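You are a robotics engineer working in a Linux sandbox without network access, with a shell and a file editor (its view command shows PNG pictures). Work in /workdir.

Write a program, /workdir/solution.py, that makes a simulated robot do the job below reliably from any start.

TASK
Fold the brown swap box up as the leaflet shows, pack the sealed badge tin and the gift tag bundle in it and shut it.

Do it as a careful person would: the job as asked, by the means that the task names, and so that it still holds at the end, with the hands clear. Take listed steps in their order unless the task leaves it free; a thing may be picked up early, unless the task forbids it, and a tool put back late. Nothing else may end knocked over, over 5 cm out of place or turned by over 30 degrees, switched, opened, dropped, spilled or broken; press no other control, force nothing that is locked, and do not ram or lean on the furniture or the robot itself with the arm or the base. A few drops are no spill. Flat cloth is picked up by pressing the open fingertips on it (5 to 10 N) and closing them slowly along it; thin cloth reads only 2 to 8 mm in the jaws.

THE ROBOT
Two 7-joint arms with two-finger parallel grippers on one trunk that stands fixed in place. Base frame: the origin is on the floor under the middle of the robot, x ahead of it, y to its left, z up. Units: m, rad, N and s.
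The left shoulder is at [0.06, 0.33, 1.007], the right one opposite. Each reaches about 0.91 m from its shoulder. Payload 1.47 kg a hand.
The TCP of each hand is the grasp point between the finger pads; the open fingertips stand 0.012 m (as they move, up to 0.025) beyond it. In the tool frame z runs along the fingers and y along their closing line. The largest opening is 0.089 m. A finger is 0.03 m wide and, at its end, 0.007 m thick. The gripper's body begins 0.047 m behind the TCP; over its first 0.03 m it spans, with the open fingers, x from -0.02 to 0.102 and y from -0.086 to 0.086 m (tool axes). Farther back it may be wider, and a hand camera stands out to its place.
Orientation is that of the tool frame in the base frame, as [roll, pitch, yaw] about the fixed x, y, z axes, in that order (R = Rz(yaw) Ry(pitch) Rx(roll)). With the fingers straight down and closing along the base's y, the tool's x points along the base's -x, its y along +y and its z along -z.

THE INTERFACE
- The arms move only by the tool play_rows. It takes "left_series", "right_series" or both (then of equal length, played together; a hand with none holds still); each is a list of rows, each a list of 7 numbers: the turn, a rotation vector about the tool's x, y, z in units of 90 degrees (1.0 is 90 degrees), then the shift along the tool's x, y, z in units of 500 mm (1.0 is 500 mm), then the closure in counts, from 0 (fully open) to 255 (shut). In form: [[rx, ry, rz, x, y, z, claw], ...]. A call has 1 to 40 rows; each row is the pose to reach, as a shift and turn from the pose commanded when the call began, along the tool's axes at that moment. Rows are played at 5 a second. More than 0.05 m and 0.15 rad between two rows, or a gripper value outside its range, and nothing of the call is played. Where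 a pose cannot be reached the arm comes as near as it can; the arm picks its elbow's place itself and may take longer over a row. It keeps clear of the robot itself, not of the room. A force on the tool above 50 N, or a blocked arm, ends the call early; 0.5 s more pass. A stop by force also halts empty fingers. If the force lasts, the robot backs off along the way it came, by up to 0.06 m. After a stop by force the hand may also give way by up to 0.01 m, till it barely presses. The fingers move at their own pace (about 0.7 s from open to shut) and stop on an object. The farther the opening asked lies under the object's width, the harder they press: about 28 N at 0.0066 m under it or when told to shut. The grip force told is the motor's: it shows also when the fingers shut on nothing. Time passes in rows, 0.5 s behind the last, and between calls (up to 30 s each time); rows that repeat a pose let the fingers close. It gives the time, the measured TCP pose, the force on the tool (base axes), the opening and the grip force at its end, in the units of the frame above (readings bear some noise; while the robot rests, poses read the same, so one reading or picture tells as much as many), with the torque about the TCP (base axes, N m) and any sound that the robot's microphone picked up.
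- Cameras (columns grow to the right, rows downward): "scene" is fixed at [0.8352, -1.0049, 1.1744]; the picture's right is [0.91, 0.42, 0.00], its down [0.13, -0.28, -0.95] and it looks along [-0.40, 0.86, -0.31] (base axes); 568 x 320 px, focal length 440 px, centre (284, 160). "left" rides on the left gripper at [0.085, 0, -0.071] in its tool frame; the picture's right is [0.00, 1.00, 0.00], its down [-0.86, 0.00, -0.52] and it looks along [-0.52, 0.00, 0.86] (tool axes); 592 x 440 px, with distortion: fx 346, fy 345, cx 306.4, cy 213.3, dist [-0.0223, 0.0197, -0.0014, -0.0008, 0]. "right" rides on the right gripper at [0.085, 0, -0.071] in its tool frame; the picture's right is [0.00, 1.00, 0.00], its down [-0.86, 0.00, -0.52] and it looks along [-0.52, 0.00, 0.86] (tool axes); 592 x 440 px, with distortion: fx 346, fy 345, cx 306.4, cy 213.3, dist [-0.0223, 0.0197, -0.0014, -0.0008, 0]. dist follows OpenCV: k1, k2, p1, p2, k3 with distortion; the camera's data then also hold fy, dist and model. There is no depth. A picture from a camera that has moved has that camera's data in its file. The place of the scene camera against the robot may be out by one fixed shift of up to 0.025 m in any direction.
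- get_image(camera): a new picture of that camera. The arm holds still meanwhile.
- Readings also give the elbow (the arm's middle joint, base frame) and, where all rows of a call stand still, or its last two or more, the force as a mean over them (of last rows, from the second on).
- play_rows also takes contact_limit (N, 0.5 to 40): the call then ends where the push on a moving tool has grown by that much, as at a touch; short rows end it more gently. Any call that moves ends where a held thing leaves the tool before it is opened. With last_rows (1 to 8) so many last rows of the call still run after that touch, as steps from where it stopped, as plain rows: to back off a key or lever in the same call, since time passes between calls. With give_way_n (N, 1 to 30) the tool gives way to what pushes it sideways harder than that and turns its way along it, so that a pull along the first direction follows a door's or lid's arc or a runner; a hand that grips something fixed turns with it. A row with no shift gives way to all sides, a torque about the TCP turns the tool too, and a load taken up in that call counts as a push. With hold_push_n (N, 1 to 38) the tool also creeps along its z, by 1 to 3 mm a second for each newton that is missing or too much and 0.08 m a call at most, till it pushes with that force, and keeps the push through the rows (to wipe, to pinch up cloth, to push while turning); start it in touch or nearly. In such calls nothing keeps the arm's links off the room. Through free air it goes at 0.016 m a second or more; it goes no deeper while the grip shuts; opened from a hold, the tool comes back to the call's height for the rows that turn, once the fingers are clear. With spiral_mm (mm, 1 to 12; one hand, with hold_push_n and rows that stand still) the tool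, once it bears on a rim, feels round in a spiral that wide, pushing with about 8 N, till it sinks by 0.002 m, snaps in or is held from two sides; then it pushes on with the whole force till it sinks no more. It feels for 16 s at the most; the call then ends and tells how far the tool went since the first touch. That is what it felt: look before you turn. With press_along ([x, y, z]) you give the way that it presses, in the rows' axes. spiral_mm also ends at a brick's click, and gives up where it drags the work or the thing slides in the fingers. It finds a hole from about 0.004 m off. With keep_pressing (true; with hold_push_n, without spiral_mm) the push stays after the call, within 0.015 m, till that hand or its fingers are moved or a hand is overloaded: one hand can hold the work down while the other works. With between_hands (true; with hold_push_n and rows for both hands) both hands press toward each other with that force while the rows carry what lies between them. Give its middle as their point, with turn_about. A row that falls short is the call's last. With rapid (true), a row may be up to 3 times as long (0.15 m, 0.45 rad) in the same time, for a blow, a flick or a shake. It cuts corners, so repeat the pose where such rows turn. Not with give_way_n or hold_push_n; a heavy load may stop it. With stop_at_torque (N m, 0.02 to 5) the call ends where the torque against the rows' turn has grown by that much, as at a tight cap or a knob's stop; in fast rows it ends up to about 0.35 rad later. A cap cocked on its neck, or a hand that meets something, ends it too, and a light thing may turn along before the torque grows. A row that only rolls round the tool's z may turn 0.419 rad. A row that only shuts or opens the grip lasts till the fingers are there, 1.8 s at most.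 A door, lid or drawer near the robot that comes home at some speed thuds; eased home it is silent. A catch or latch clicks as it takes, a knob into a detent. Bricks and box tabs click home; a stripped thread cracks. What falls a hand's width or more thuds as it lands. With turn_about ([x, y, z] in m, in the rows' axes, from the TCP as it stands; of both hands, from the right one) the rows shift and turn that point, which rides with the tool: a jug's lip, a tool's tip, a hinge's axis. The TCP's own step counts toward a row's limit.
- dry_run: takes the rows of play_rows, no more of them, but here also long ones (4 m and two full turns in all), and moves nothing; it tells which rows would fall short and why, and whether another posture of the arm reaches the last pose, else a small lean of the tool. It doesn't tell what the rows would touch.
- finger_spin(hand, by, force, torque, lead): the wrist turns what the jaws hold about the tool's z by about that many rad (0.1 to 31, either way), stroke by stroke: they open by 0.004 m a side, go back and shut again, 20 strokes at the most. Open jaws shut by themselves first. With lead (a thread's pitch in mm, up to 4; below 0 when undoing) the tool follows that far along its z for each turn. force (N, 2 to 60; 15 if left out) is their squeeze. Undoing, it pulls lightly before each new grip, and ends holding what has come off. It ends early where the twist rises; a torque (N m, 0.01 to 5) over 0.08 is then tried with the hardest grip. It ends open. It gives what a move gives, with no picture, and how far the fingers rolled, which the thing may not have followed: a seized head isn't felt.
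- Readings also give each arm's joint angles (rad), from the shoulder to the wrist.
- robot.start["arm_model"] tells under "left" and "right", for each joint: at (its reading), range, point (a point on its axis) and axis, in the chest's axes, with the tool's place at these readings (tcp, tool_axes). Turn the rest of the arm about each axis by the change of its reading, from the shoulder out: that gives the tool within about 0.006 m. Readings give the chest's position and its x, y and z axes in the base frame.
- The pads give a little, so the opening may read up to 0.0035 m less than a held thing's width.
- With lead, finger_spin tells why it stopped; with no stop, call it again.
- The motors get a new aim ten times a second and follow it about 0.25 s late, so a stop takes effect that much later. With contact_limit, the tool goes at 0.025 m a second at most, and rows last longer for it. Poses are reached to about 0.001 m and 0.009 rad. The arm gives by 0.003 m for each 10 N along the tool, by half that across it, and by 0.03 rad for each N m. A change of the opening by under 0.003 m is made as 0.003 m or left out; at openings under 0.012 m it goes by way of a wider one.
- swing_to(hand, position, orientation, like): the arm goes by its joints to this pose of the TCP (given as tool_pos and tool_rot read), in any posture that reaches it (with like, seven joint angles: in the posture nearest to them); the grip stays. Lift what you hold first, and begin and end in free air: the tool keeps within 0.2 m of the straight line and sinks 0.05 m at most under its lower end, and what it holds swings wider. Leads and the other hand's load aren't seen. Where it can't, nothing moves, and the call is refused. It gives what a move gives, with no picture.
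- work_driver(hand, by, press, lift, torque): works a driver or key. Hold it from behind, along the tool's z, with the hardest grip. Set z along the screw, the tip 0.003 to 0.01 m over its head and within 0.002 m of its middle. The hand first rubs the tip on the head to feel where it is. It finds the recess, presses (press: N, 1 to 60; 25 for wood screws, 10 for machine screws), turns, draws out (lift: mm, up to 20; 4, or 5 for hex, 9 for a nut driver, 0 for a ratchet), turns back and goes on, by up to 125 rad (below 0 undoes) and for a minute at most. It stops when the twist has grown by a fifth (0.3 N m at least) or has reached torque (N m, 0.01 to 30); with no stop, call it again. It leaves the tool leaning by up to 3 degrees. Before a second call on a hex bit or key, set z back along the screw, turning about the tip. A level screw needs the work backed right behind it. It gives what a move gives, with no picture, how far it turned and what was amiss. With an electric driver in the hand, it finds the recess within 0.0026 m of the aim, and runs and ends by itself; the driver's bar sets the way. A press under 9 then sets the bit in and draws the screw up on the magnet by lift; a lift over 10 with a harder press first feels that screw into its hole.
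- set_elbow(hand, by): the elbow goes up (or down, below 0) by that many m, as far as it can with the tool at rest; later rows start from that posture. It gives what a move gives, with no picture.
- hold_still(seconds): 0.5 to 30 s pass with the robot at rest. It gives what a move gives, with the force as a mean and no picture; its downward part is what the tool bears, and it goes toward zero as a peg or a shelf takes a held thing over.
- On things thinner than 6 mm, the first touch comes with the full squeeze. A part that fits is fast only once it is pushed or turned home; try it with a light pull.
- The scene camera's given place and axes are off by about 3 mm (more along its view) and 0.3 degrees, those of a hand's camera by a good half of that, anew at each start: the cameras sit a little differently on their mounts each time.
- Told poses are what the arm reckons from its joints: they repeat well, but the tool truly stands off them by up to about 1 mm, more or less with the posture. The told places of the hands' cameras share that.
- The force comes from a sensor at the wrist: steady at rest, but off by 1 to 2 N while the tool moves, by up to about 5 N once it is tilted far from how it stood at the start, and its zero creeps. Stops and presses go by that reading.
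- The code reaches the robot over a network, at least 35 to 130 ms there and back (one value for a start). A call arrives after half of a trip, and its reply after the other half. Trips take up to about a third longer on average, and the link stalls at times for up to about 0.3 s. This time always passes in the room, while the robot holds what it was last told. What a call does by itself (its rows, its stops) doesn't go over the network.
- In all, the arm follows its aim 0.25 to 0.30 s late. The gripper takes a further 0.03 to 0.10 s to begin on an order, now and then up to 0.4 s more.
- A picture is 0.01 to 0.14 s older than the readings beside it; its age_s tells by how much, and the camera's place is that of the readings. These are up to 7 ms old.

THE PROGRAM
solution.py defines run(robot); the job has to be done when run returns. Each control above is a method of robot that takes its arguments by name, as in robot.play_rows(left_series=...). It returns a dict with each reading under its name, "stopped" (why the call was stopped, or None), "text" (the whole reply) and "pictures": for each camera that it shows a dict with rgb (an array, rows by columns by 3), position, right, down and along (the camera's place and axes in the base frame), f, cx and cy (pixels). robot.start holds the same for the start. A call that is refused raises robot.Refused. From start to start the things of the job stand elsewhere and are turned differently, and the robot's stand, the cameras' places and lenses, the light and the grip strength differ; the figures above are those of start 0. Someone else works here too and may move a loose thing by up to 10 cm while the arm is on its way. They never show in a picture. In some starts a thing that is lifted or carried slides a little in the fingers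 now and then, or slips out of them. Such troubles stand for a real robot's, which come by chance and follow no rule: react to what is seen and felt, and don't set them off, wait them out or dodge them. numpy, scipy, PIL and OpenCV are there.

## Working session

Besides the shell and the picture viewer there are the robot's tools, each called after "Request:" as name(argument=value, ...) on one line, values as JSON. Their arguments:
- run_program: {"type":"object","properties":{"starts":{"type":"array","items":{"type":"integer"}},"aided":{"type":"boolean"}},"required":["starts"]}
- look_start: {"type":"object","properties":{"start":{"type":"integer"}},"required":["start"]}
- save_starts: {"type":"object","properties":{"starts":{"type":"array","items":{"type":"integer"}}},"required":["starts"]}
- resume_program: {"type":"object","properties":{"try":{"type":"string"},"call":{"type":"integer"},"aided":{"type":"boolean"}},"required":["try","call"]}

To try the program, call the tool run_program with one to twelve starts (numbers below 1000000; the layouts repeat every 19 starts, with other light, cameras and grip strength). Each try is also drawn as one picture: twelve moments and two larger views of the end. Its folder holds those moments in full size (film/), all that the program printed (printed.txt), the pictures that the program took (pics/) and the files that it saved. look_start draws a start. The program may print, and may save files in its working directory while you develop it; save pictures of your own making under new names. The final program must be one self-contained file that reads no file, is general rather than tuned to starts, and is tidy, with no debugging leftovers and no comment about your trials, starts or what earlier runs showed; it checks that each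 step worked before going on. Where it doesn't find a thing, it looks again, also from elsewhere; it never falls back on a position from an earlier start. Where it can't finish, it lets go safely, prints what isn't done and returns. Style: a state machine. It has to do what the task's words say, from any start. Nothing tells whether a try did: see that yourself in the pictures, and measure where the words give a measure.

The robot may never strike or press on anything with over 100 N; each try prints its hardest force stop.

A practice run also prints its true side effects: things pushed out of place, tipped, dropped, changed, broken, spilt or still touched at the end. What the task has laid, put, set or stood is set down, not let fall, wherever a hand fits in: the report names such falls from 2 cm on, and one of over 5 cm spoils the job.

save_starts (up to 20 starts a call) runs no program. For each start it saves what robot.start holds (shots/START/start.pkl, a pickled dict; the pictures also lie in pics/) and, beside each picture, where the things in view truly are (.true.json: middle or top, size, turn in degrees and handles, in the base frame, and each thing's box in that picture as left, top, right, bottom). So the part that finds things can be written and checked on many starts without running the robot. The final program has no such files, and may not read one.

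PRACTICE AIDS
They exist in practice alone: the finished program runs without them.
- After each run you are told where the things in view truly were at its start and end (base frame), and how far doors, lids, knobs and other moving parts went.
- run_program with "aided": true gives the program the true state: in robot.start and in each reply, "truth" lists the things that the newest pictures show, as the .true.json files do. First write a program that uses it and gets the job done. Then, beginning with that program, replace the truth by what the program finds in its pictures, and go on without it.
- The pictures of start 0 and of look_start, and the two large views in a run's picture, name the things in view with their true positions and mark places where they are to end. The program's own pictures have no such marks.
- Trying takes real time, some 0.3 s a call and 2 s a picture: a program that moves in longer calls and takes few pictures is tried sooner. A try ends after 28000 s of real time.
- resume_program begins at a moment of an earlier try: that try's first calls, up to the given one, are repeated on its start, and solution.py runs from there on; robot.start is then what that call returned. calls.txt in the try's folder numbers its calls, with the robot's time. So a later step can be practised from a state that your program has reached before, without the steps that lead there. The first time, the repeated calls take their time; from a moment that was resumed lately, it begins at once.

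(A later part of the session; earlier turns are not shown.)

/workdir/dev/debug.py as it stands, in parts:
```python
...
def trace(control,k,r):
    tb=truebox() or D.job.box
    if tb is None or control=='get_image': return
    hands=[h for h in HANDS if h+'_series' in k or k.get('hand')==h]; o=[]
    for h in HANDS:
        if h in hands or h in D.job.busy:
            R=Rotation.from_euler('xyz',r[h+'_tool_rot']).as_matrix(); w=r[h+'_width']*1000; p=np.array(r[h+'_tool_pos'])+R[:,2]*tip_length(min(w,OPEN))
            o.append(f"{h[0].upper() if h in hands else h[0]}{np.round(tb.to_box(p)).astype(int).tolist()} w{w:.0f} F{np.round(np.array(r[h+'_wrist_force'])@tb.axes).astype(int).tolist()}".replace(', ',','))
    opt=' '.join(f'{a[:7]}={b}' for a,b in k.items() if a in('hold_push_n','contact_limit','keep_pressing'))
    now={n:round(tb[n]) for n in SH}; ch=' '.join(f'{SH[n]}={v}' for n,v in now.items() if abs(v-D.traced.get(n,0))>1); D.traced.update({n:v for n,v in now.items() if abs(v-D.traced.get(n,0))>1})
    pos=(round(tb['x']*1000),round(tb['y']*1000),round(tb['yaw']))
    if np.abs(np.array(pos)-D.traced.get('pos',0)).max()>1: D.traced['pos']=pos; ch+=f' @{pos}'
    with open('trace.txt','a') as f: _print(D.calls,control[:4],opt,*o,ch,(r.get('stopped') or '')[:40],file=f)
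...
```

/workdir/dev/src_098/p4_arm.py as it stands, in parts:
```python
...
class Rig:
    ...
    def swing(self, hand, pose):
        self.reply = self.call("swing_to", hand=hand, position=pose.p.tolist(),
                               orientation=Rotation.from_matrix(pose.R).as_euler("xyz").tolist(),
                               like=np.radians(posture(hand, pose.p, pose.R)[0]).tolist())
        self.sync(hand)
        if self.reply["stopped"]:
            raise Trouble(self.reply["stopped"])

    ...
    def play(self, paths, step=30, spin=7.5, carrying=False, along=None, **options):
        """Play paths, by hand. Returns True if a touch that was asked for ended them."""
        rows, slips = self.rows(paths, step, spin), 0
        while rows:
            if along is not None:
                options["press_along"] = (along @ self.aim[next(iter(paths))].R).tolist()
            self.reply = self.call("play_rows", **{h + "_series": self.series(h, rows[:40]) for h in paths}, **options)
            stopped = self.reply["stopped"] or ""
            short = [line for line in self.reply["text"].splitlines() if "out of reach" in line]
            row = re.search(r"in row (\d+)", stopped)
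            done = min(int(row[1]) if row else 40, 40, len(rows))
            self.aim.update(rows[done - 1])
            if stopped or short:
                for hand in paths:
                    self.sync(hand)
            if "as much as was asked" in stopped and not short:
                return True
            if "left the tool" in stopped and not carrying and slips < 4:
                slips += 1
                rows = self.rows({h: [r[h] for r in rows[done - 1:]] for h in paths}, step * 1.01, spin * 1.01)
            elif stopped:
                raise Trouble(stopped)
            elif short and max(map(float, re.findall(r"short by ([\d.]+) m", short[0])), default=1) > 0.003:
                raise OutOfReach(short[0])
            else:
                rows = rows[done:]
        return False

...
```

View /workdir/runs/099_start120/film.png

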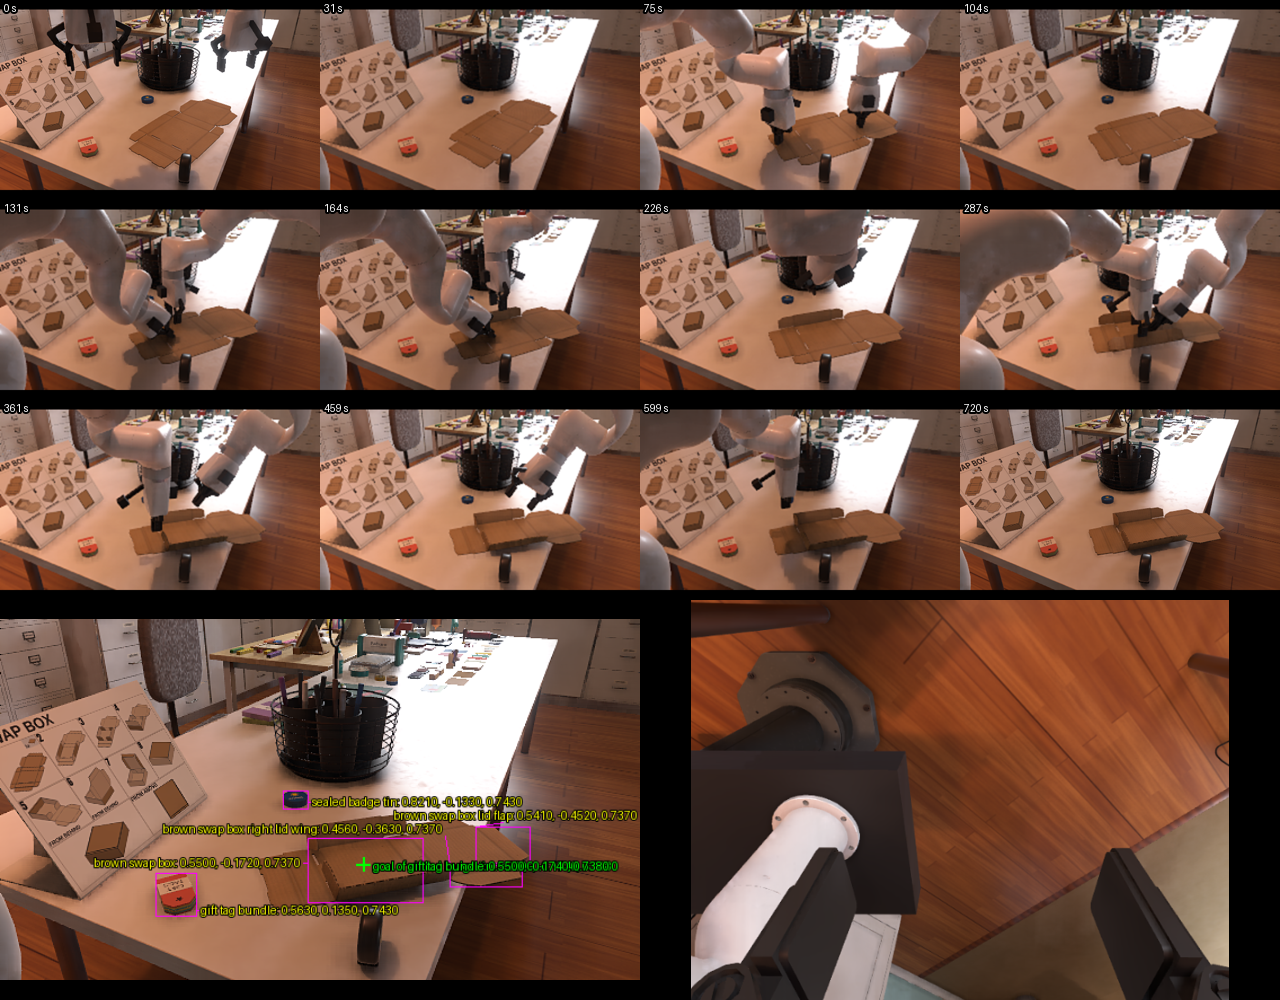

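```bash
cd /workdir/dev; wc -l src/*; grep -n "^def \|^class \|    def " src/p*.py | cut -c1-150
```

```text
    74 src/p0_head.py
   110 src/p1_box.py
   243 src/p2_vision.py
   146 src/p3_room.py
   252 src/p4_arm.py
   171 src/p5_plan.py
   456 src/p6_moves.py
   424 src/p7_bench.py
   488 src/p8_job.py
  2364 total
src/p0_head.py:24:class Trouble(Exception):
src/p0_head.py:28:class OutOfReach(Trouble):
src/p0_head.py:34:def sind(a):
src/p0_head.py:38:def cosd(a):
src/p0_head.py:42:def polar(a):
src/p0_head.py:46:def wrap(a):
src/p0_head.py:50:def norm(v):
src/p0_head.py:54:def dot(a, b):
src/p0_head.py:58:def unit(v):
src/p0_head.py:63:def across(v, axis):
src/p0_head.py:68:def turn(axis, angle):
src/p0_head.py:73:def rotvec(R):
src/p1_box.py:9:def _panels():
src/p1_box.py:11:    def both(*half):
src/p1_box.py:38:def sided(name, s):
src/p1_box.py:42:def along_outline(outline, step):
src/p1_box.py:52:def both_faces(points):
src/p1_box.py:65:class Box:
src/p1_box.py:68:    def __init__(self, x=0.0, y=0.0, yaw=0.0, z=TABLE_Z, **angles):
src/p1_box.py:71:    def __getitem__(self, name):
src/p1_box.py:74:    def but(self, changes):
src/p1_box.py:78:    def origin(self):
src/p1_box.py:82:    def axes(self):
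src/p1_box.py:85:    def to_base(self, points):
src/p1_box.py:88:    def to_box(self, points):
src/p1_box.py:91:    def folded(self, flat):
src/p1_box.py:105:    def cloud(self, flat=EDGE_POINTS):
src/p1_box.py:108:    def surface(self):
src/p2_vision.py:5:class View:
src/p2_vision.py:11:    def __init__(self, hand, picture, tint=None):
src/p2_vision.py:43:    def evidence(self):
src/p2_vision.py:48:    def coarse(self):
src/p2_vision.py:51:    def patches(self, kind):
src/p2_vision.py:61:    def hide(self, chain):
src/p2_vision.py:71:    def corrected(self, error):
src/p2_vision.py:77:    def project(self, points):
src/p2_vision.py:83:    def on_plane(self, pixels, z):
src/p2_vision.py:88:    def sample(self, image, pixels, outside=0.0):
src/p2_vision.py:93:def disc(radius):
src/p2_vision.py:97:def grown(mask, radius):
src/p2_vision.py:101:def shrunk(mask, radius):
src/p2_vision.py:105:def paint(shape, panels):
src/p2_vision.py:119:class Eyes:
src/p2_vision.py:126:    def __init__(self):
src/p2_vision.py:130:    def mounted(self, view):
src/p2_vision.py:133:    def pixels(self, view, points):
src/p2_vision.py:136:    def seen(self, view, image, points, outside=0.0):
src/p2_vision.py:139:    def silhouette(self, view, box, scale=1.0):
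src/p2_vision.py:143:    def search(self, views, box, reach, yaws):
src/p2_vision.py:163:    def cover(self, views, box):
src/p2_vision.py:167:    def scan(self, views, box, name, angles):
src/p2_vision.py:172:    def agreement(self, view, box):
src/p2_vision.py:178:    def edges(self, view, box, reach):
src/p2_vision.py:200:    def fit(self, views, box, slack):
src/p2_vision.py:210:        def unpack(value):
src/p2_vision.py:216:        def outline(value, found):
src/p2_vision.py:240:    def learn(self, fit):
src/p3_room.py:10:class Thing(namedtuple("Thing", "kind origin yaw misfit", defaults=[0])):
src/p3_room.py:18:    def axes(self):
src/p3_room.py:22:    def balls(self):
src/p3_room.py:28:    def berth(self):
src/p3_room.py:33:    def gap(self, points):
src/p3_room.py:38:def sightings(eyes, view, kind, floor_z):
src/p3_room.py:65:def spot_thing(eyes, views, kind, floor_z=TABLE_Z):
src/p3_room.py:73:    def doubt(entry):
src/p3_room.py:79:def surer(known, seen):
src/p3_room.py:85:def depth_inside(mask):
src/p3_room.py:90:class Room:
src/p3_room.py:97:    def __init__(self, eyes, views, box, things):
src/p3_room.py:123:    def bare_pixels(eyes, view, box):
src/p3_room.py:133:    def swell(self, by):
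src/p3_room.py:137:    def lookup(self, field, points):
src/p3_room.py:141:    def clearance(self, points):
src/p3_room.py:144:    def on_table(self, points):
src/p4_arm.py:11:def other(hand):
src/p4_arm.py:15:def tip_length(width):
src/p4_arm.py:20:def lean(toward, angle):
src/p4_arm.py:25:def hand_at(tip, fingers, closing, camera, width=0.0, pad=0):
src/p4_arm.py:34:def camera_at(eye, target, down):
src/p4_arm.py:43:def shifted(pose, by):
src/p4_arm.py:47:def backed(pose, by):
src/p4_arm.py:51:def in_base(frame, pose):
src/p4_arm.py:55:def aloft(hand, ahead, reach, height, camera, width):
src/p4_arm.py:61:def halfway(hand, a, b):
src/p4_arm.py:68:def drawn_in(hand, pose):
src/p4_arm.py:74:def posture(hand, p, R):
src/p4_arm.py:90:    def angle(a, b, about):
src/p4_arm.py:107:def balls(hand, p, R, width):
src/p4_arm.py:122:def arm_balls(hand, poses):
src/p4_arm.py:128:def arms_gap(a, b):
src/p4_arm.py:134:class Rig:
src/p4_arm.py:137:    def __init__(self, robot):
src/p4_arm.py:144:    def pose(self, hand):
src/p4_arm.py:148:    def force(self, hand):
src/p4_arm.py:151:    def sync(self, hand):
src/p4_arm.py:154:    def call(self, control, **arguments):
src/p4_arm.py:162:    def view(self, hand):
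src/p4_arm.py:168:    def sweep(self, hand, a, b):
src/p4_arm.py:178:    def swing(self, hand, pose):
src/p4_arm.py:186:    def rows(self, paths, step, spin):
src/p4_arm.py:200:    def series(self, hand, rows):
src/p4_arm.py:205:    def play(self, paths, step=30, spin=7.5, carrying=False, along=None, **options):
src/p4_arm.py:233:    def go(self, hand, *poses, **options):
src/p4_arm.py:236:    def grip(self, hand, width, **options):
src/p4_arm.py:240:    def push(self, hand, force, along, poses, **options):
src/p4_arm.py:245:    def press(self, hand, force, rows=8, along=-Z, **options):
src/p4_arm.py:248:    def unload(self, hand, by):
src/p5_plan.py:11:def spread(points, count):
src/p5_plan.py:21:class Way:
src/p5_plan.py:29:    def __init__(self, hand, legs, bias=0.0, **facts):
src/p5_plan.py:37:    def balls(self, origins, axes, keys=slice(None)):
src/p5_plan.py:42:def beside(partner, plan):
src/p5_plan.py:51:def held(holds, *work):
src/p5_plan.py:55:def low_points(plan, frame):
src/p5_plan.py:63:def excess(value, limit, scale):
src/p5_plan.py:67:def crowding(things, points):
src/p5_plan.py:71:def in_batches(rate, origins, axes, size=200):
src/p5_plan.py:76:class Planner:
src/p5_plan.py:79:    def __init__(self, room):
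src/p5_plan.py:82:    def strains(self, way, origins, axes, obstacles):
src/p5_plan.py:102:    def cost(self, plan, origins, axes, obstacles=()):
src/p5_plan.py:108:    def choose(self, plan, frame, obstacles=()):
src/p5_plan.py:117:    def standing_cost(self, box, support, things, pinned, origins, axes):
src/p5_plan.py:119:        def placed(points):
src/p5_plan.py:127:    def place(self, box, plans, support, heading, shunned, things, pinned):
src/p5_plan.py:136:        def distance(other_box):
src/p5_plan.py:163:    def outline(box):
src/p5_plan.py:168:def between(a, b, count=8):
src/p6_moves.py:10:def flank(hinge, outward, camera):
src/p6_moves.py:12:    def at(q, tilt, width=0, pad=0):
src/p6_moves.py:17:def card_point(start, angle, along):
src/p6_moves.py:25:def rim_end(front, rim):
src/p6_moves.py:29:def hold_plan(hand, end, y=35, tilt=42):
src/p6_moves.py:35:def floor_plan(hand):
src/p6_moves.py:42:def edge_legs(at, length):
src/p6_moves.py:48:def side_way(hand, s, end, ramp):
src/p6_moves.py:52:    def under(angle):
src/p6_moves.py:65:def side_plan(hands, box, s):
src/p6_moves.py:70:def ear_way(hand, s, end, side, first, top, fingers, bias):
src/p6_moves.py:77:    def at(angle):
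src/p6_moves.py:88:def ear_plan(hand, box, s, end, first, top):
src/p6_moves.py:94:def ears_plan(hands, box, end):
src/p6_moves.py:99:def front_way(hand, camera):
src/p6_moves.py:103:    def grip(front, roll, width=0):
src/p6_moves.py:118:def front_plan(hands, box):
src/p6_moves.py:122:def upright_way(hand, box):
src/p6_moves.py:124:    def ear(s, side, above=0):
src/p6_moves.py:128:    def at(left, right, y):
src/p6_moves.py:139:def rim_way(hand, camera):
src/p6_moves.py:143:    def at(front, rim, angle, tilt, beyond=0):
src/p6_moves.py:156:def roll_way(hand, s, camera):
src/p6_moves.py:160:    def at(front, angle):
src/p6_moves.py:174:def tab_way(hand, s, rearward):
src/p6_moves.py:178:    def at(y, z):
src/p6_moves.py:184:def seat_plan(hand):
src/p6_moves.py:189:def lock_plan(hands, box):
src/p6_moves.py:198:def grip_ways(hand, foot, outward, angle, thick):
src/p6_moves.py:209:def wall_grip_plan(hand):
src/p6_moves.py:213:def slide_ways(box, goal):
src/p6_moves.py:225:def lid_frame(back, lid=0):
src/p6_moves.py:231:def back_way(hand, s, rearward):
src/p6_moves.py:233:    def at(x, back, behind):
src/p6_moves.py:246:def back_plan(hands, box):
src/p6_moves.py:252:def lid_at_rest(box):
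src/p6_moves.py:256:def twist_way(hand, s, rest, camera):
src/p6_moves.py:258:    def at(back, angle, width=0, u=108, tool=None):
src/p6_moves.py:272:def squeeze_way(hand, s, rest, camera):
src/p6_moves.py:274:    def at(back, lid, behind, angle, gap=0, drop=0, out=0):
src/p6_moves.py:296:def wing_plan(hands, box, s):
src/p6_moves.py:302:def flap_way(hand, box, camera):
src/p6_moves.py:304:    def at(state, width=0, out=0):
src/p6_moves.py:316:def flap_plan(hands, box):
src/p6_moves.py:320:def rim_hold_plan(hand, places=(0,)):
src/p6_moves.py:328:def lid_way(hand, rest, camera):
src/p6_moves.py:330:    def at(back, lid, u, tilt, gap=0):
src/p6_moves.py:353:def blade_way(hand):
src/p6_moves.py:357:    def at(y, z):
src/p6_moves.py:365:def shut_plan(hands, box):
src/p6_moves.py:371:def drag_ways(hand, box, goal):
src/p6_moves.py:385:def view_ways(hand, target, azimuth, down, distance=380, tilt=26):
src/p6_moves.py:397:def park_ways(hand):
src/p6_moves.py:408:def grasp_way(hand, kind, tilt):
src/p6_moves.py:417:def slots(kind, box, s):
src/p6_moves.py:422:def nudge_plan(hands, start, goal, twist):
src/p6_moves.py:424:    def way(camera):
src/p6_moves.py:425:        def at(t, up):
src/p6_moves.py:435:def box_balls(box):
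src/p6_moves.py:441:def carry_ways(way, start, goal, box, room):
src/p7_bench.py:8:class Bench:
src/p7_bench.py:11:    def __init__(self, robot):
src/p7_bench.py:19:    def obstacles(self, hand):
src/p7_bench.py:24:    def choose(self, plan, frame, obstacles=(), limit=60):
src/p7_bench.py:30:    def raised(self, hand, pose, slant=0.25):
src/p7_bench.py:36:    def rise(self, hand):
src/p7_bench.py:47:    def fly(self, hand, pose):
src/p7_bench.py:53:    def swing(self, hand, pose):
src/p7_bench.py:71:    def park(self, hand):
src/p7_bench.py:76:    def picture(self, hand, target, aside=0, **options):
src/p7_bench.py:89:    def middle(self):
src/p7_bench.py:93:    def measure(self, views, creases, guesses=()):
src/p7_bench.py:119:    def glance(self, hand, creases=None, play=20):
src/p7_bench.py:126:    def expect(self, angles):
src/p7_bench.py:129:    def leg(self, way, name):
src/p7_bench.py:132:    def follow(self, way, name, step=30, **options):
src/p7_bench.py:135:    def is_in_place(self, view):
src/p7_bench.py:143:    def approach(self, way, name, step=30):
src/p7_bench.py:152:    def hold(self, way, force):
src/p7_bench.py:159:    def let_up(self, hand):
src/p7_bench.py:163:    def pinch(self, hand, least, most):
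src/p7_bench.py:168:    def grip_wall(self, way):
src/p7_bench.py:174:    def release_wall(self, hand):
src/p7_bench.py:178:    def lift_edge(self, way, top, force=18):
src/p7_bench.py:182:        def radial(a):
src/p7_bench.py:212:    def withdraw(self, hand):
src/p7_bench.py:229:def span(low, high, step=6):
src/p7_bench.py:233:def fold_side(bench, plan, s):
src/p7_bench.py:248:def sweep_ear(bench, way, result):
src/p7_bench.py:255:def fold_ears(bench, plan, end):
src/p7_bench.py:266:def lift_front(bench, plan):
src/p7_bench.py:287:def lock_front(bench, plan):
src/p7_bench.py:331:def seat_front(bench, way):
src/p7_bench.py:338:def raise_back(bench, plan):
src/p7_bench.py:347:    def tipped(angle):
src/p7_bench.py:361:def fold_wing(bench, plan, s):
src/p7_bench.py:384:def fold_flap(bench, plan):
src/p7_bench.py:402:def shut_lid(bench, plan):
src/p8_job.py:11:def is_locked(box):
src/p8_job.py:15:def steps():
src/p8_job.py:17:    def side(s):
src/p8_job.py:22:    def ears(end, name):
src/p8_job.py:27:    def wing(s):
src/p8_job.py:51:class State(enum.Enum):
src/p8_job.py:61:class Job(Bench):
src/p8_job.py:67:    def __init__(self, robot):
src/p8_job.py:77:    def run(self):
src/p8_job.py:92:    def overview(self):
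src/p8_job.py:102:    def spot_things(self, views, kinds):
src/p8_job.py:107:    def survey(self):
src/p8_job.py:129:    def loose(self):
src/p8_job.py:132:    def support(self):
src/p8_job.py:137:    def hindrances(self, plan, goal):
src/p8_job.py:147:    def arrange(self):
src/p8_job.py:171:    def partway(self, goal, rate):
src/p8_job.py:182:    def drag_paths(self, goal):
src/p8_job.py:190:        def cost(pair):
src/p8_job.py:198:    def drag(self, goal):
src/p8_job.py:212:    def slide(self, goal):
src/p8_job.py:219:    def work(self):
src/p8_job.py:230:    def inspect(self):
src/p8_job.py:265:    def recover(self):
src/p8_job.py:277:    def finish(self):
src/p8_job.py:289:    def is_packed(self, kind):
src/p8_job.py:300:    def missing(self, kind):
src/p8_job.py:303:    def locate(self, kind):
src/p8_job.py:313:    def around(self, kind):
src/p8_job.py:316:    def best_transfer(self, kind, goals, penalties, tilts):
src/p8_job.py:337:    def way_aside(self, kind, keep_clear, hands=HANDS):
src/p8_job.py:354:    def way_in(self, kind, goals):
src/p8_job.py:362:    def nudge(self, thing, goal):
src/p8_job.py:375:    def pack(self, kind):
src/p8_job.py:387:    def sight(self, view, thing, floor_z):
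src/p8_job.py:393:    def transfer(self, choose):
src/p8_job.py:415:    def reach_for(self, way, thing):
src/p8_job.py:427:    def take(self, way, thing):
src/p8_job.py:436:    def holds(self, hand):
src/p8_job.py:439:    def carry(self, route, thing, goal):
src/p8_job.py:458:    def lower(self, hand, goal, height):
src/p8_job.py:474:    def set_down(self, hand):
src/p8_job.py:483:def frames(things):
src/p8_job.py:487:def run(robot):
```

```bash
cd /workdir/dev; sed -n 140,340p ../runs/099_start120/calls.txt | tr '\n' ';' | sed 's/play_rows/P/g; s/swing_to/S/g; s/get_image/IMG/g'; ls ../runs/099_start120/pics/*.png | tr '\n' ' ' | sed 's#../runs/099_start120/pics/##g'; cat debug.py; cat b.sh; cat rep.py | head -60
```

```text
140 310.1 s S;141 310.2 s IMG;142 316.4 s S;143 317.8 s P;144 317.9 s IMG;145 319.5 s P;146 321.2 s P;147 323.9 s P;148 328.7 s S;149 328.8 s IMG;150 331.2 s S;151 332.6 s P;152 333.9 s P;153 335.2 s P;154 342.6 s P;155 343.7 s P;156 345.1 s P;157 346.7 s S;158 348.0 s P;159 349.1 s P;160 357.4 s P;161 358.5 s P;162 359.5 s P;163 361.1 s P;164 362.9 s S;165 364.4 s P;166 365.6 s P;167 367.6 s S;168 369.0 s P;169 369.1 s IMG;170 373.1 s S;171 376.9 s S;172 377.0 s IMG;173 383.4 s S;174 384.8 s P;175 384.9 s IMG;176 388.6 s S;177 390.1 s P;178 390.2 s IMG;179 394.2 s S;180 398.8 s S;181 398.9 s IMG;182 405.6 s S;183 407.4 s S;184 409.0 s P;185 409.1 s IMG;186 410.7 s P;187 412.5 s P;188 415.2 s P;189 419.2 s S;190 419.3 s IMG;191 421.7 s S;192 423.2 s P;193 424.6 s P;194 425.6 s P;195 433.0 s P;196 434.2 s P;197 435.3 s P;198 436.7 s P;199 438.5 s S;200 439.9 s P;201 441.2 s P;202 443.2 s S;203 444.6 s P;204 444.7 s IMG;205 448.8 s S;206 452.5 s S;207 452.6 s IMG;208 458.6 s S;209 460.0 s P;210 460.1 s IMG;211 461.7 s P;212 463.4 s P;213 466.1 s P;214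 470.0 s S;215 470.1 s IMG;216 472.7 s S;217 474.1 s P;218 475.4 s P;219 476.4 s P;220 483.9 s P;221 485.7 s P;222 486.7 s P;223 488.2 s P;224 490.0 s S;225 491.4 s P;226 492.7 s P;227 494.5 s S;228 495.9 s P;229 496.0 s IMG;230 500.0 s S;231 503.8 s S;232 503.9 s IMG;233 510.1 s S;234 511.5 s P;235 511.6 s IMG;236 513.2 s P;237 514.9 s P;238 517.5 s P;239 520.4 s S;240 524.0 s S;241 524.2 s IMG;242 526.8 s S;243 528.2 s P;244 529.6 s P;245 530.6 s P;246 538.1 s P;247 539.3 s P;248 540.4 s P;249 542.0 s P;250 543.8 s S;251 545.4 s P;252 546.6 s P;253 549.3 s S;254 551.5 s P;255 551.6 s IMG;256 555.6 s S;257 559.4 s S;258 559.5 s IMG;259 565.8 s S;260 567.2 s P;261 567.4 s IMG;262 568.9 s P;263 570.5 s P;264 573.2 s P;265 577.9 s S;266 578.0 s IMG;267 580.4 s S;268 581.8 s P;269 583.1 s P;270 584.3 s P;271 591.8 s P;272 592.8 s P;273 593.9 s P;274 595.3 s P;275 597.0 s S;276 598.5 s P;277 600.5 s P;278 602.5 s S;279 604.1 s P;280 604.2 s IMG;281 608.2 s S;282 611.9 s S;283 612.0 s IMG;284 618.1 s S;285 619.7 s P;286 619.8 s IMG;287 621.3 s P;288 623.0 s P;289 625.7 s P;290 629.8 s S;291 629.9 s IMG;292 632.4 s S;293 633.8 s P;294 635.2 s P;295 636.2 s P;296 643.7 s P;297 644.7 s P;298 645.8 s P;299 647.3 s P;300 649.2 s S;301 650.7 s P;302 652.0 s P;303 653.8 s S;304 655.3 s P;305 655.6 s IMG;306 659.6 s S;307 663.3 s S;308 663.4 s IMG;309 669.0 s S;310 670.5 s P;311 670.6 s IMG;312 672.1 s P;313 673.9 s P;314 676.5 s P;315 680.6 s S;316 680.7 s IMG;317 683.0 s S;318 684.4 s P;319 685.8 s P;320 687.0 s P;321 694.4 s P;322 695.5 s P;323 696.5 s P;324 697.9 s P;325 700.5 s S;326 702.7 s P;327 703.9 s P;328 705.8 s S;329 707.3 s P;330 707.4 s IMG;331 711.4 s S;332 715.2 s S;333 715.2 s IMG;334 720.3 s S;000_left.png 000_right.png 000_scene.png 002_left.png 005_right.png 009_left.png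 012_left.png 017_right.png 020_right.png 046_left.png 050_right.png 057_left.png 063_right.png 083_right.png 100_left.png 104_right.png 108_right.png 120_right.png 124_left.png 128_right.png 134_left.png 153_left.png 169_left.png 172_right.png 175_right.png 181_left.png 203_left.png 206_right.png 210_right.png 213_right.png 216_left.png 221_right.png 226_left.png 241_left.png 244_right.png 248_right.png 253_left.png 268_left.png 271_right.png 275_right.png 282_left.png 297_left.png 300_right.png 304_right.png 309_left.png 324_left.png 327_right.png 330_right.png 335_left.png 350_left.png 353_right.png 357_right.png 362_left.png 377_left.png 380_right.png 

# ================= DEBUG (never part of the final program)
import json, pickle, time, os, traceback
RESUME = None; STEPS = None; ONCE = False
#CONFIG
NAME={'left side':'side-','right side':'side+','left front ear':'front ear-','right front ear':'front ear+','left back ear':'back ear-','right back ear':'back ear+','front wall':'front','wall top':'rim','inner wall':'inner','back wall':'back','lid':'lid','left lid wing':'wing-','right lid wing':'wing+','lid flap':'flap'}
SH={'side-':'S-','side+':'S+','front ear-':'FE-','front ear+':'FE+','back ear-':'BE-','back ear+':'BE+','front':'FW','rim':'WT','inner':'IW','back':'BW','lid':'LID','wing-':'W-','wing+':'W+','flap':'FL'}
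class D: calls=0; pics=0; T={}; shown={}; traced={}; job=None; clock=0; match=0; fits=[]
def truebox():
    T=D.T
    if 'brown swap box' not in T: return None
    b=T['brown swap box']; c=np.array(b['centre']); a=np.radians(b['yaw'])
    loc={'left side':(-76.5,0),'right side':(76.5,0),'front wall':(0,-76.5),'back wall':(0,76.5)}
    A=[(0,0)];B=[c[:2]]
    for n,l in loc.items():
        if 'brown swap box '+n in D.now: A.append(l);B.append(T['brown swap box '+n]['pivot'][:2])
    A=np.array(A)/1000;B=np.array(B); ma=A.mean(0);mb=B.mean(0)
    if len(A)>=4:
        a0=A-ma;b0=B-mb; a2=np.arctan2((a0[:,0]*b0[:,1]-a0[:,1]*b0[:,0]).sum(),(a0*b0).sum()); a+=0.5*((a2-a+np.pi)%(2*np.pi)-np.pi)
    o=mb-turn(Z,np.degrees(a))[:2,:2]@ma
    return Box(o[0],o[1],np.degrees(a),**{v:T['brown swap box '+k]['now'] for k,v in NAME.items() if 'brown swap box '+k in T})
def changed():
    tb=truebox()
    if tb is None: return ''
    o=[]
    for n in SH:
        if abs(tb[n]-D.shown.get(n,0))>2.5: o.append(f'{SH[n]}={tb[n]:.0f}'); D.shown[n]=tb[n]
    if D.job.box is not None:
        e=tb.to_box(D.job.box.origin); y=wrap(D.job.box['yaw']-tb['yaw'])
        if norm(e[:2])>2 or abs(y)>1.5: o.append(f'off({e[0]:.0f},{e[1]:.0f},{y:.0f})')
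    return ' '.join(o)
def log(*a):
    with open('log.txt','a') as f: print(f'[{D.calls}]',*a,file=f)
    if os.environ.get('MOCK'): _print(f'[{D.calls}]',*a,flush=True)
_print=print
def print(*a,**k):
    if 'file' in k: return _print(*a,**k)
    with open('log.txt','a') as f: _print(*a,file=f)
    _print(*[str(x)[:110] for x in a],flush=True)
def trace(control,k,r):
    tb=truebox() or D.job.box
    if tb is None or control=='get_image': return
    hands=[h for h in HANDS if h+'_series' in k or k.get('hand')==h]; o=[]
    for h in HANDS:
        if h in hands or h in D.job.busy:
            R=Rotation.from_euler('xyz',r[h+'_tool_rot']).as_matrix(); w=r[h+'_width']*1000; p=np.array(r[h+'_tool_pos'])+R[:,2]*tip_length(min(w,OPEN))
            o.append(f"{h[0].upper() if h in hands else h[0]}{np.round(tb.to_box(p)).astype(int).tolist()} w{w:.0f} F{np.round(np.array(r[h+'_wrist_force'])@tb.axes).astype(int).tolist()}".replace(', ',','))
    opt=' '.join(f'{a[:7]}={b}' for a,b in k.items() if a in('hold_push_n','contact_limit','keep_pressing'))
    now={n:round(tb[n]) for n in SH}; ch=' '.join(f'{SH[n]}={v}' for n,v in now.items() if abs(v-D.traced.get(n,0))>1); D.traced.update({n:v for n,v in now.items() if abs(v-D.traced.get(n,0))>1})
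    pos=(round(tb['x']*1000),round(tb['y']*1000),round(tb['yaw']))
    if np.abs(np.array(pos)-D.traced.get('pos',0)).max()>1: D.traced['pos']=pos; ch+=f' @{pos}'
    with open('trace.txt','a') as f: _print(D.calls,control[:4],opt,*o,ch,(r.get('stopped') or '')[:40],file=f)
def patch(cls,name):
    def deco(f):
        old=getattr(cls,name); setattr(cls,name,lambda self,*a,**k: f(old,self,*a,**k))
    return deco
@patch(Rig,'call')
def _(old,self,control,**k):
    r=old(self,control,**k); D.calls+=1; D.clock=r.get('clock',D.clock)
    if r.get('truth'): D.now={t['name']:t for t in r['truth']}; D.T.update(D.now)
    trace(control,k,r)
    for l in r['text'].splitlines():
        if 'heard' in l or 'out of reach' in l: log('   *',l[:160])
    if r.get('stopped') and 'as much as' not in r['stopped']: log('   !!',r['stopped'][:140])
    return r
@patch(Rig,'view')
def _(old,self,hand):
    v=old(self,hand); D.pics+=1; v.index=D.pics; v.call=D.calls; v.arm=arm_balls(other(hand),[self.pose(other(hand))])[0].tolist(); return v
@patch(Eyes,'fit')
def _(old,self,*a,**k):
    r=old(self,*a,**k); D.match=r[1]; D.fits.append(r); return r
@patch(Eyes,'agreement')
def _(old,self,*a,**k):
    r=old(self,*a,**k)
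    if r<0.93: log(f'   agreement {r:.2f}')
    return r
@patch(Bench,'measure')
def _(old,self,views,creases,guesses=()):
    prior=self.box; D.fits=[]
    try: old(self,views,creases,guesses)
    finally:
        tb=truebox(); b=self.box; D.match=max([f[1] for f in D.fits if f[0] is b] or [-max([f[1] for f in D.fits] or [0])])
        with open('measures.jsonl','a') as f: f.write(json.dumps({'call':D.calls,'views':[(v.index,v.hand,v.call) for v in views],'prior':prior.state,'guesses':list(guesses),'arms':[v.arm for v in views],'creases':{k:[float(x) for x in v] for k,v in creases.items()},'fixed':list(self.fixed),'truth':tb and tb.state,'got':b.state,'error':{h:e.tolist() for h,e in self.eyes.error.items()}},default=float)+'\n')
        if tb:
            e=tb.to_box(b.origin)
            log(f"  see {'+'.join(v.hand[0]+str(v.index) for v in views)} m={D.match:.2f} err({e[0]:.1f},{e[1]:.1f},{wrap(b['yaw']-tb['yaw']):.1f})",*[f'{SH[n]} {b[n]:.0f}/{tb[n]:.0f}' for n in SH if n in creases or abs(b[n]-tb[n])>7])
        else: log(f"  see {'+'.join(v.hand[0]+str(v.index) for v in views)} m={D.match:.2f} ({b['x']:.3f},{b['y']:.3f},{b['yaw']:.0f})",*[f'{SH[n]} {b[n]:.0f}' for n in creases])
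def force(self,h): return np.round(self.rig.force(h)@self.box.axes).astype(int).tolist()
@patch(Bench,'follow')
def _(old,self,way,name,*a,**k):
    r=old(self,way,name,*a,**k); c=changed(); f=force(self,way.hand)
    if c or norm(np.array(f))>8: log('   ',way.hand[0],name,f,c)
    return r
@patch(Bench,'lift_edge')
def _(old,self,way,*a):
    r=old(self,way,*a); log('    edge',changed()); return r
@patch(Bench,'pinch')
def _(old,self,hand,*a):
    try: old(self,hand,*a)
    finally: log(f'    pinch {self.rig.pose(hand).width:.1f}',changed())
def flat(p): return [p] if isinstance(p,Way) else [w for q in p for w in flat(q)]
def explain(pl,plan,frame,obs=()):
    c,ch=pl.choose(plan,frame,obs); o=[]
    for i,w in enumerate(flat(ch)):
        t=pl.strains(w,frame.origin[None],frame.axes[None],obs); t={k:round(float(v[0])) for k,v in t.items() if v[0]>1.5}
        if t: o.append(f"{i}{w.hand[0]}:{list(w.legs)[min(1,len(w.legs)-1)]}"+str(t).replace("'",''))
    return c,' '.join(o)
@patch(Bench,'choose')
def _(old,self,plan,frame,obstacles=(),limit=60):
    r=old(self,plan,frame,obstacles,np.inf); c,why=explain(self.planner,r,frame,obstacles)
    if isinstance(r,Way) and hasattr(r,'stop'):
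        if r.stop: log(f"    via {r.hand} {r.stop.p.round(2)} direct cost {self.planner.choose(plan[0],frame)[0]:.0f} -> {c:.0f}",why)
        return r
    if c>5: log(f'    cost {c:.0f}',why)
    if c>limit: raise Trouble('there is no room for this move')
    return r
def things_err(self):
    o=[]
    for k,n in (('tags','gift tag bundle'),('tin','sealed badge tin')):
        if k in self.things and n in D.T:
            t=self.things[k]; e=(t.origin-D.T[n]['centre'])*1000
            if norm(e[:2])>4 or D.T[n]['tilt']>5: o.append(f"{k} err({e[0]:.0f},{e[1]:.0f}) tilt {D.T[n]['tilt']}")
        elif k not in self.things: o.append(k+' unknown')
    return o
for _n in ('drag','slide'):
    @patch(Job,_n)
    def _(old,self,goal,n=_n):
        b=self.box; log(f"  {n} ({b['x']:.3f},{b['y']:.3f},{b['yaw']:.0f}) -> ({goal['x']:.3f},{goal['y']:.3f},{goal['yaw']:.0f})"); old(self,goal)
@patch(Job,'transfer')
def _(old,self,choose):
    def ch():
        t=time.process_time(); cost,way,thing,goal=r=choose()
        log(f'  transfer {thing.kind} {way.hand} tilt {way.tilt} cost {cost:.1f} {np.round(thing.origin[:2],3)} {thing.yaw:.0f} -> {np.round(goal.origin[:2],3)} {goal.yaw:.0f} ({time.process_time()-t:.0f}s)',explain(self.planner,way,thing,self.around(thing.kind))[1],'|',explain(self.planner,way,goal)[1]); return r
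    old(self,ch); log('    done',*things_err(self))
@patch(Job,'sight')
def _(old,self,view,thing,z):
    s=old(self,view,thing,z); log('    sight',s and (np.round((s.origin-thing.origin)[:2]*1000).tolist(),round(s.yaw-thing.yaw),round(s.misfit))); return s
@patch(Rig,'press')
def _(old,self,hand,force,*a,**k):
    p=self.aim[hand].p; old(self,hand,force,*a,**k)
    if k.get('keep_pressing'):
        c=changed(); dz=(self.aim[hand].p-p)[2]*1000
        if abs(dz)>4 or '=' in c: log(f'    press {force} dz {dz:.1f} Fz {self.force(hand)[2]:.0f}',c)
KEEP=('hands','heading','slot_side','troubles','moves','before','finished','carrying','packed','busy','parked','fixed')
def dump(self,state):
    if self.box is None or not self.hands: return
    if not os.path.exists('room.pkl'): pickle.dump({k:(v.astype(np.float16) if v.ndim==3 else v) for k,v in self.planner.room.__dict__.items()},open('room.pkl','wb'))
    d={k:getattr(self,k) for k in KEEP if hasattr(self,k)}
    d.update(state=state,todo=len(self.todo),box=self.box.state,things={k:tuple(t) for k,t in self.things.items()},error=self.eyes.error,doubt=self.eyes.doubt,tints=self.rig.tints,aim={h:tuple(p) for h,p in self.rig.aim.items()},T=D.T,shown=D.shown,pics=D.pics,clicks=self.rig.clicks)
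    pickle.dump(d,open(f'job_{D.calls}.pkl','wb'))
for _n in ('survey','arrange','work','inspect','recover','finish'):
    @patch(Job,_n)
    def _(old,self,n=_n):
        if n in ('arrange','inspect'): dump(self,n)
        if n=='work': log(f'== {self.todo[0].name}  t={D.clock:.0f}',*things_err(self))
        if n in ('recover','finish'): log('==',n,changed())
        if n=='arrange' and (ONCE and self.troubles or STEPS and len(self.todo)<=D.first-STEPS) or n=='recover' and ONCE: log('stop',changed()); return State.END
        t=time.process_time(); r=old(self)
        if n=='survey':
            b=self.box; tb=truebox(); log(f"survey m={D.match:.2f} ({b['x']:.3f},{b['y']:.3f},{b['yaw']:.0f})",tb and np.round(tb.to_box(b.origin)[:2],1),*things_err(self))
        if n=='finish' and truebox(): tb=truebox(); log('final',*[f'{SH[n]}={tb[n]:.0f}' for n in SH],f't={D.clock:.0f}')
        return r
#EXPERIMENT
def run(robot):
    job=D.job=Job(robot); D.now={t['name']:t for t in robot.start.get('truth') or []}; D.T.update(D.now)
    D.first=len(job.todo)
    if not RESUME: return job.run()
    if 'arm_model' not in robot.start: robot.start.update({k:v for k,v in pickle.load(open('/workdir/shots/0/start.pkl','rb')).items() if k in('arm_model','chest position')})
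    folder,call=RESUME; d=pickle.load(open(f'/workdir/runs/{folder}/job_{call}.pkl','rb')); D.calls=call
    room=Room.__new__(Room); room.__dict__.update({k:(v.astype(float) if v.ndim==3 else v) for k,v in pickle.load(open(f'/workdir/runs/{folder}/room.pkl','rb')).items()})
    job.planner=Planner(room); job.todo=job.todo[-d['todo']:]; job.box=Box(**d['box']); job.things={k:Thing(*t) for k,t in d['things'].items()}
    job.eyes.error=d['error']; job.eyes.doubt=d.get('doubt',job.eyes.doubt/4); job.rig.tints=d.get('tints',{}); job.rig.aim={h:Pose(*p) for h,p in d['aim'].items()}; job.rig.clicks=d['clicks']; D.T={**d['T'],**D.T}; D.shown=d['shown']; D.pics=d['pics']
    for k in KEEP:
        if k in d: setattr(job,k,d[k])
    D.first=len(job.todo); job.troubles=0
    json.dump({'pics':D.pics},open('first.json','w'))
    if 'experiment' in globals(): return experiment(job)
    job.survey=lambda: State[d['state'].upper()]
    job.run()
#!/bin/bash
# b.sh ["python config line"] [experiment file]
cd /workdir/dev
cat src/p*.py > ../solution.py
python3 - "$1" "$2" <<'P'
import sys
s=open('debug.py').read().replace('#CONFIG',sys.argv[1])
if sys.argv[2]: s=s.replace('#EXPERIMENT',open(sys.argv[2]).read())
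open('../solution.py','a').write(s)
P
python3 -m py_compile ../solution.py && wc -l ../solution.py
# rep.py RUNGLOB : compact report of the logs
import sys,glob,re
for r in sys.argv[1:]:
  for d in sorted(glob.glob(f'/workdir/runs/{r}*'),key=lambda d:int(d.split('start')[1])):
    try: L=open(d+'/log.txt').read().splitlines()
    except OSError: print(d,'no log'); continue
    o=[];c='0';step='';n={'slide':0,'drag':0,'transfer':0}; low=1
    for l in L:
        m=re.match(r'\[(\d+)\]\s*(.*)',l)
        if m:
            c,t=m.groups()
            if t.split(' ')[0] in n: n[t.split(' ')[0]]+=1
            if t.startswith('cost') and int(t.split()[1])>15: o.append(f'[{c}] '+t[:60])
            if t.startswith('final'): o.append(' '.join(x for x in t.split() if x[:2] in('FW','WT','BW','LI','FL','t=')))
            if '50 N' in t or 'blocked' in t: o.append(f'[{c}] '+t[:70])
            k=re.search(r' m=([\d.]+)',t)
            if k: low=min(low,float(k[1]))
        elif not l.startswith('The box is'): o.append(f'[{c}] '+l.replace('Trying to ','').replace('The try to ','')[:120])
    print('##',d.split('/')[-1],f'calls {c} low m {low}',*[f'{k[:2]}{v}' for k,v in n.items()],'|',' | '.join(o))
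```

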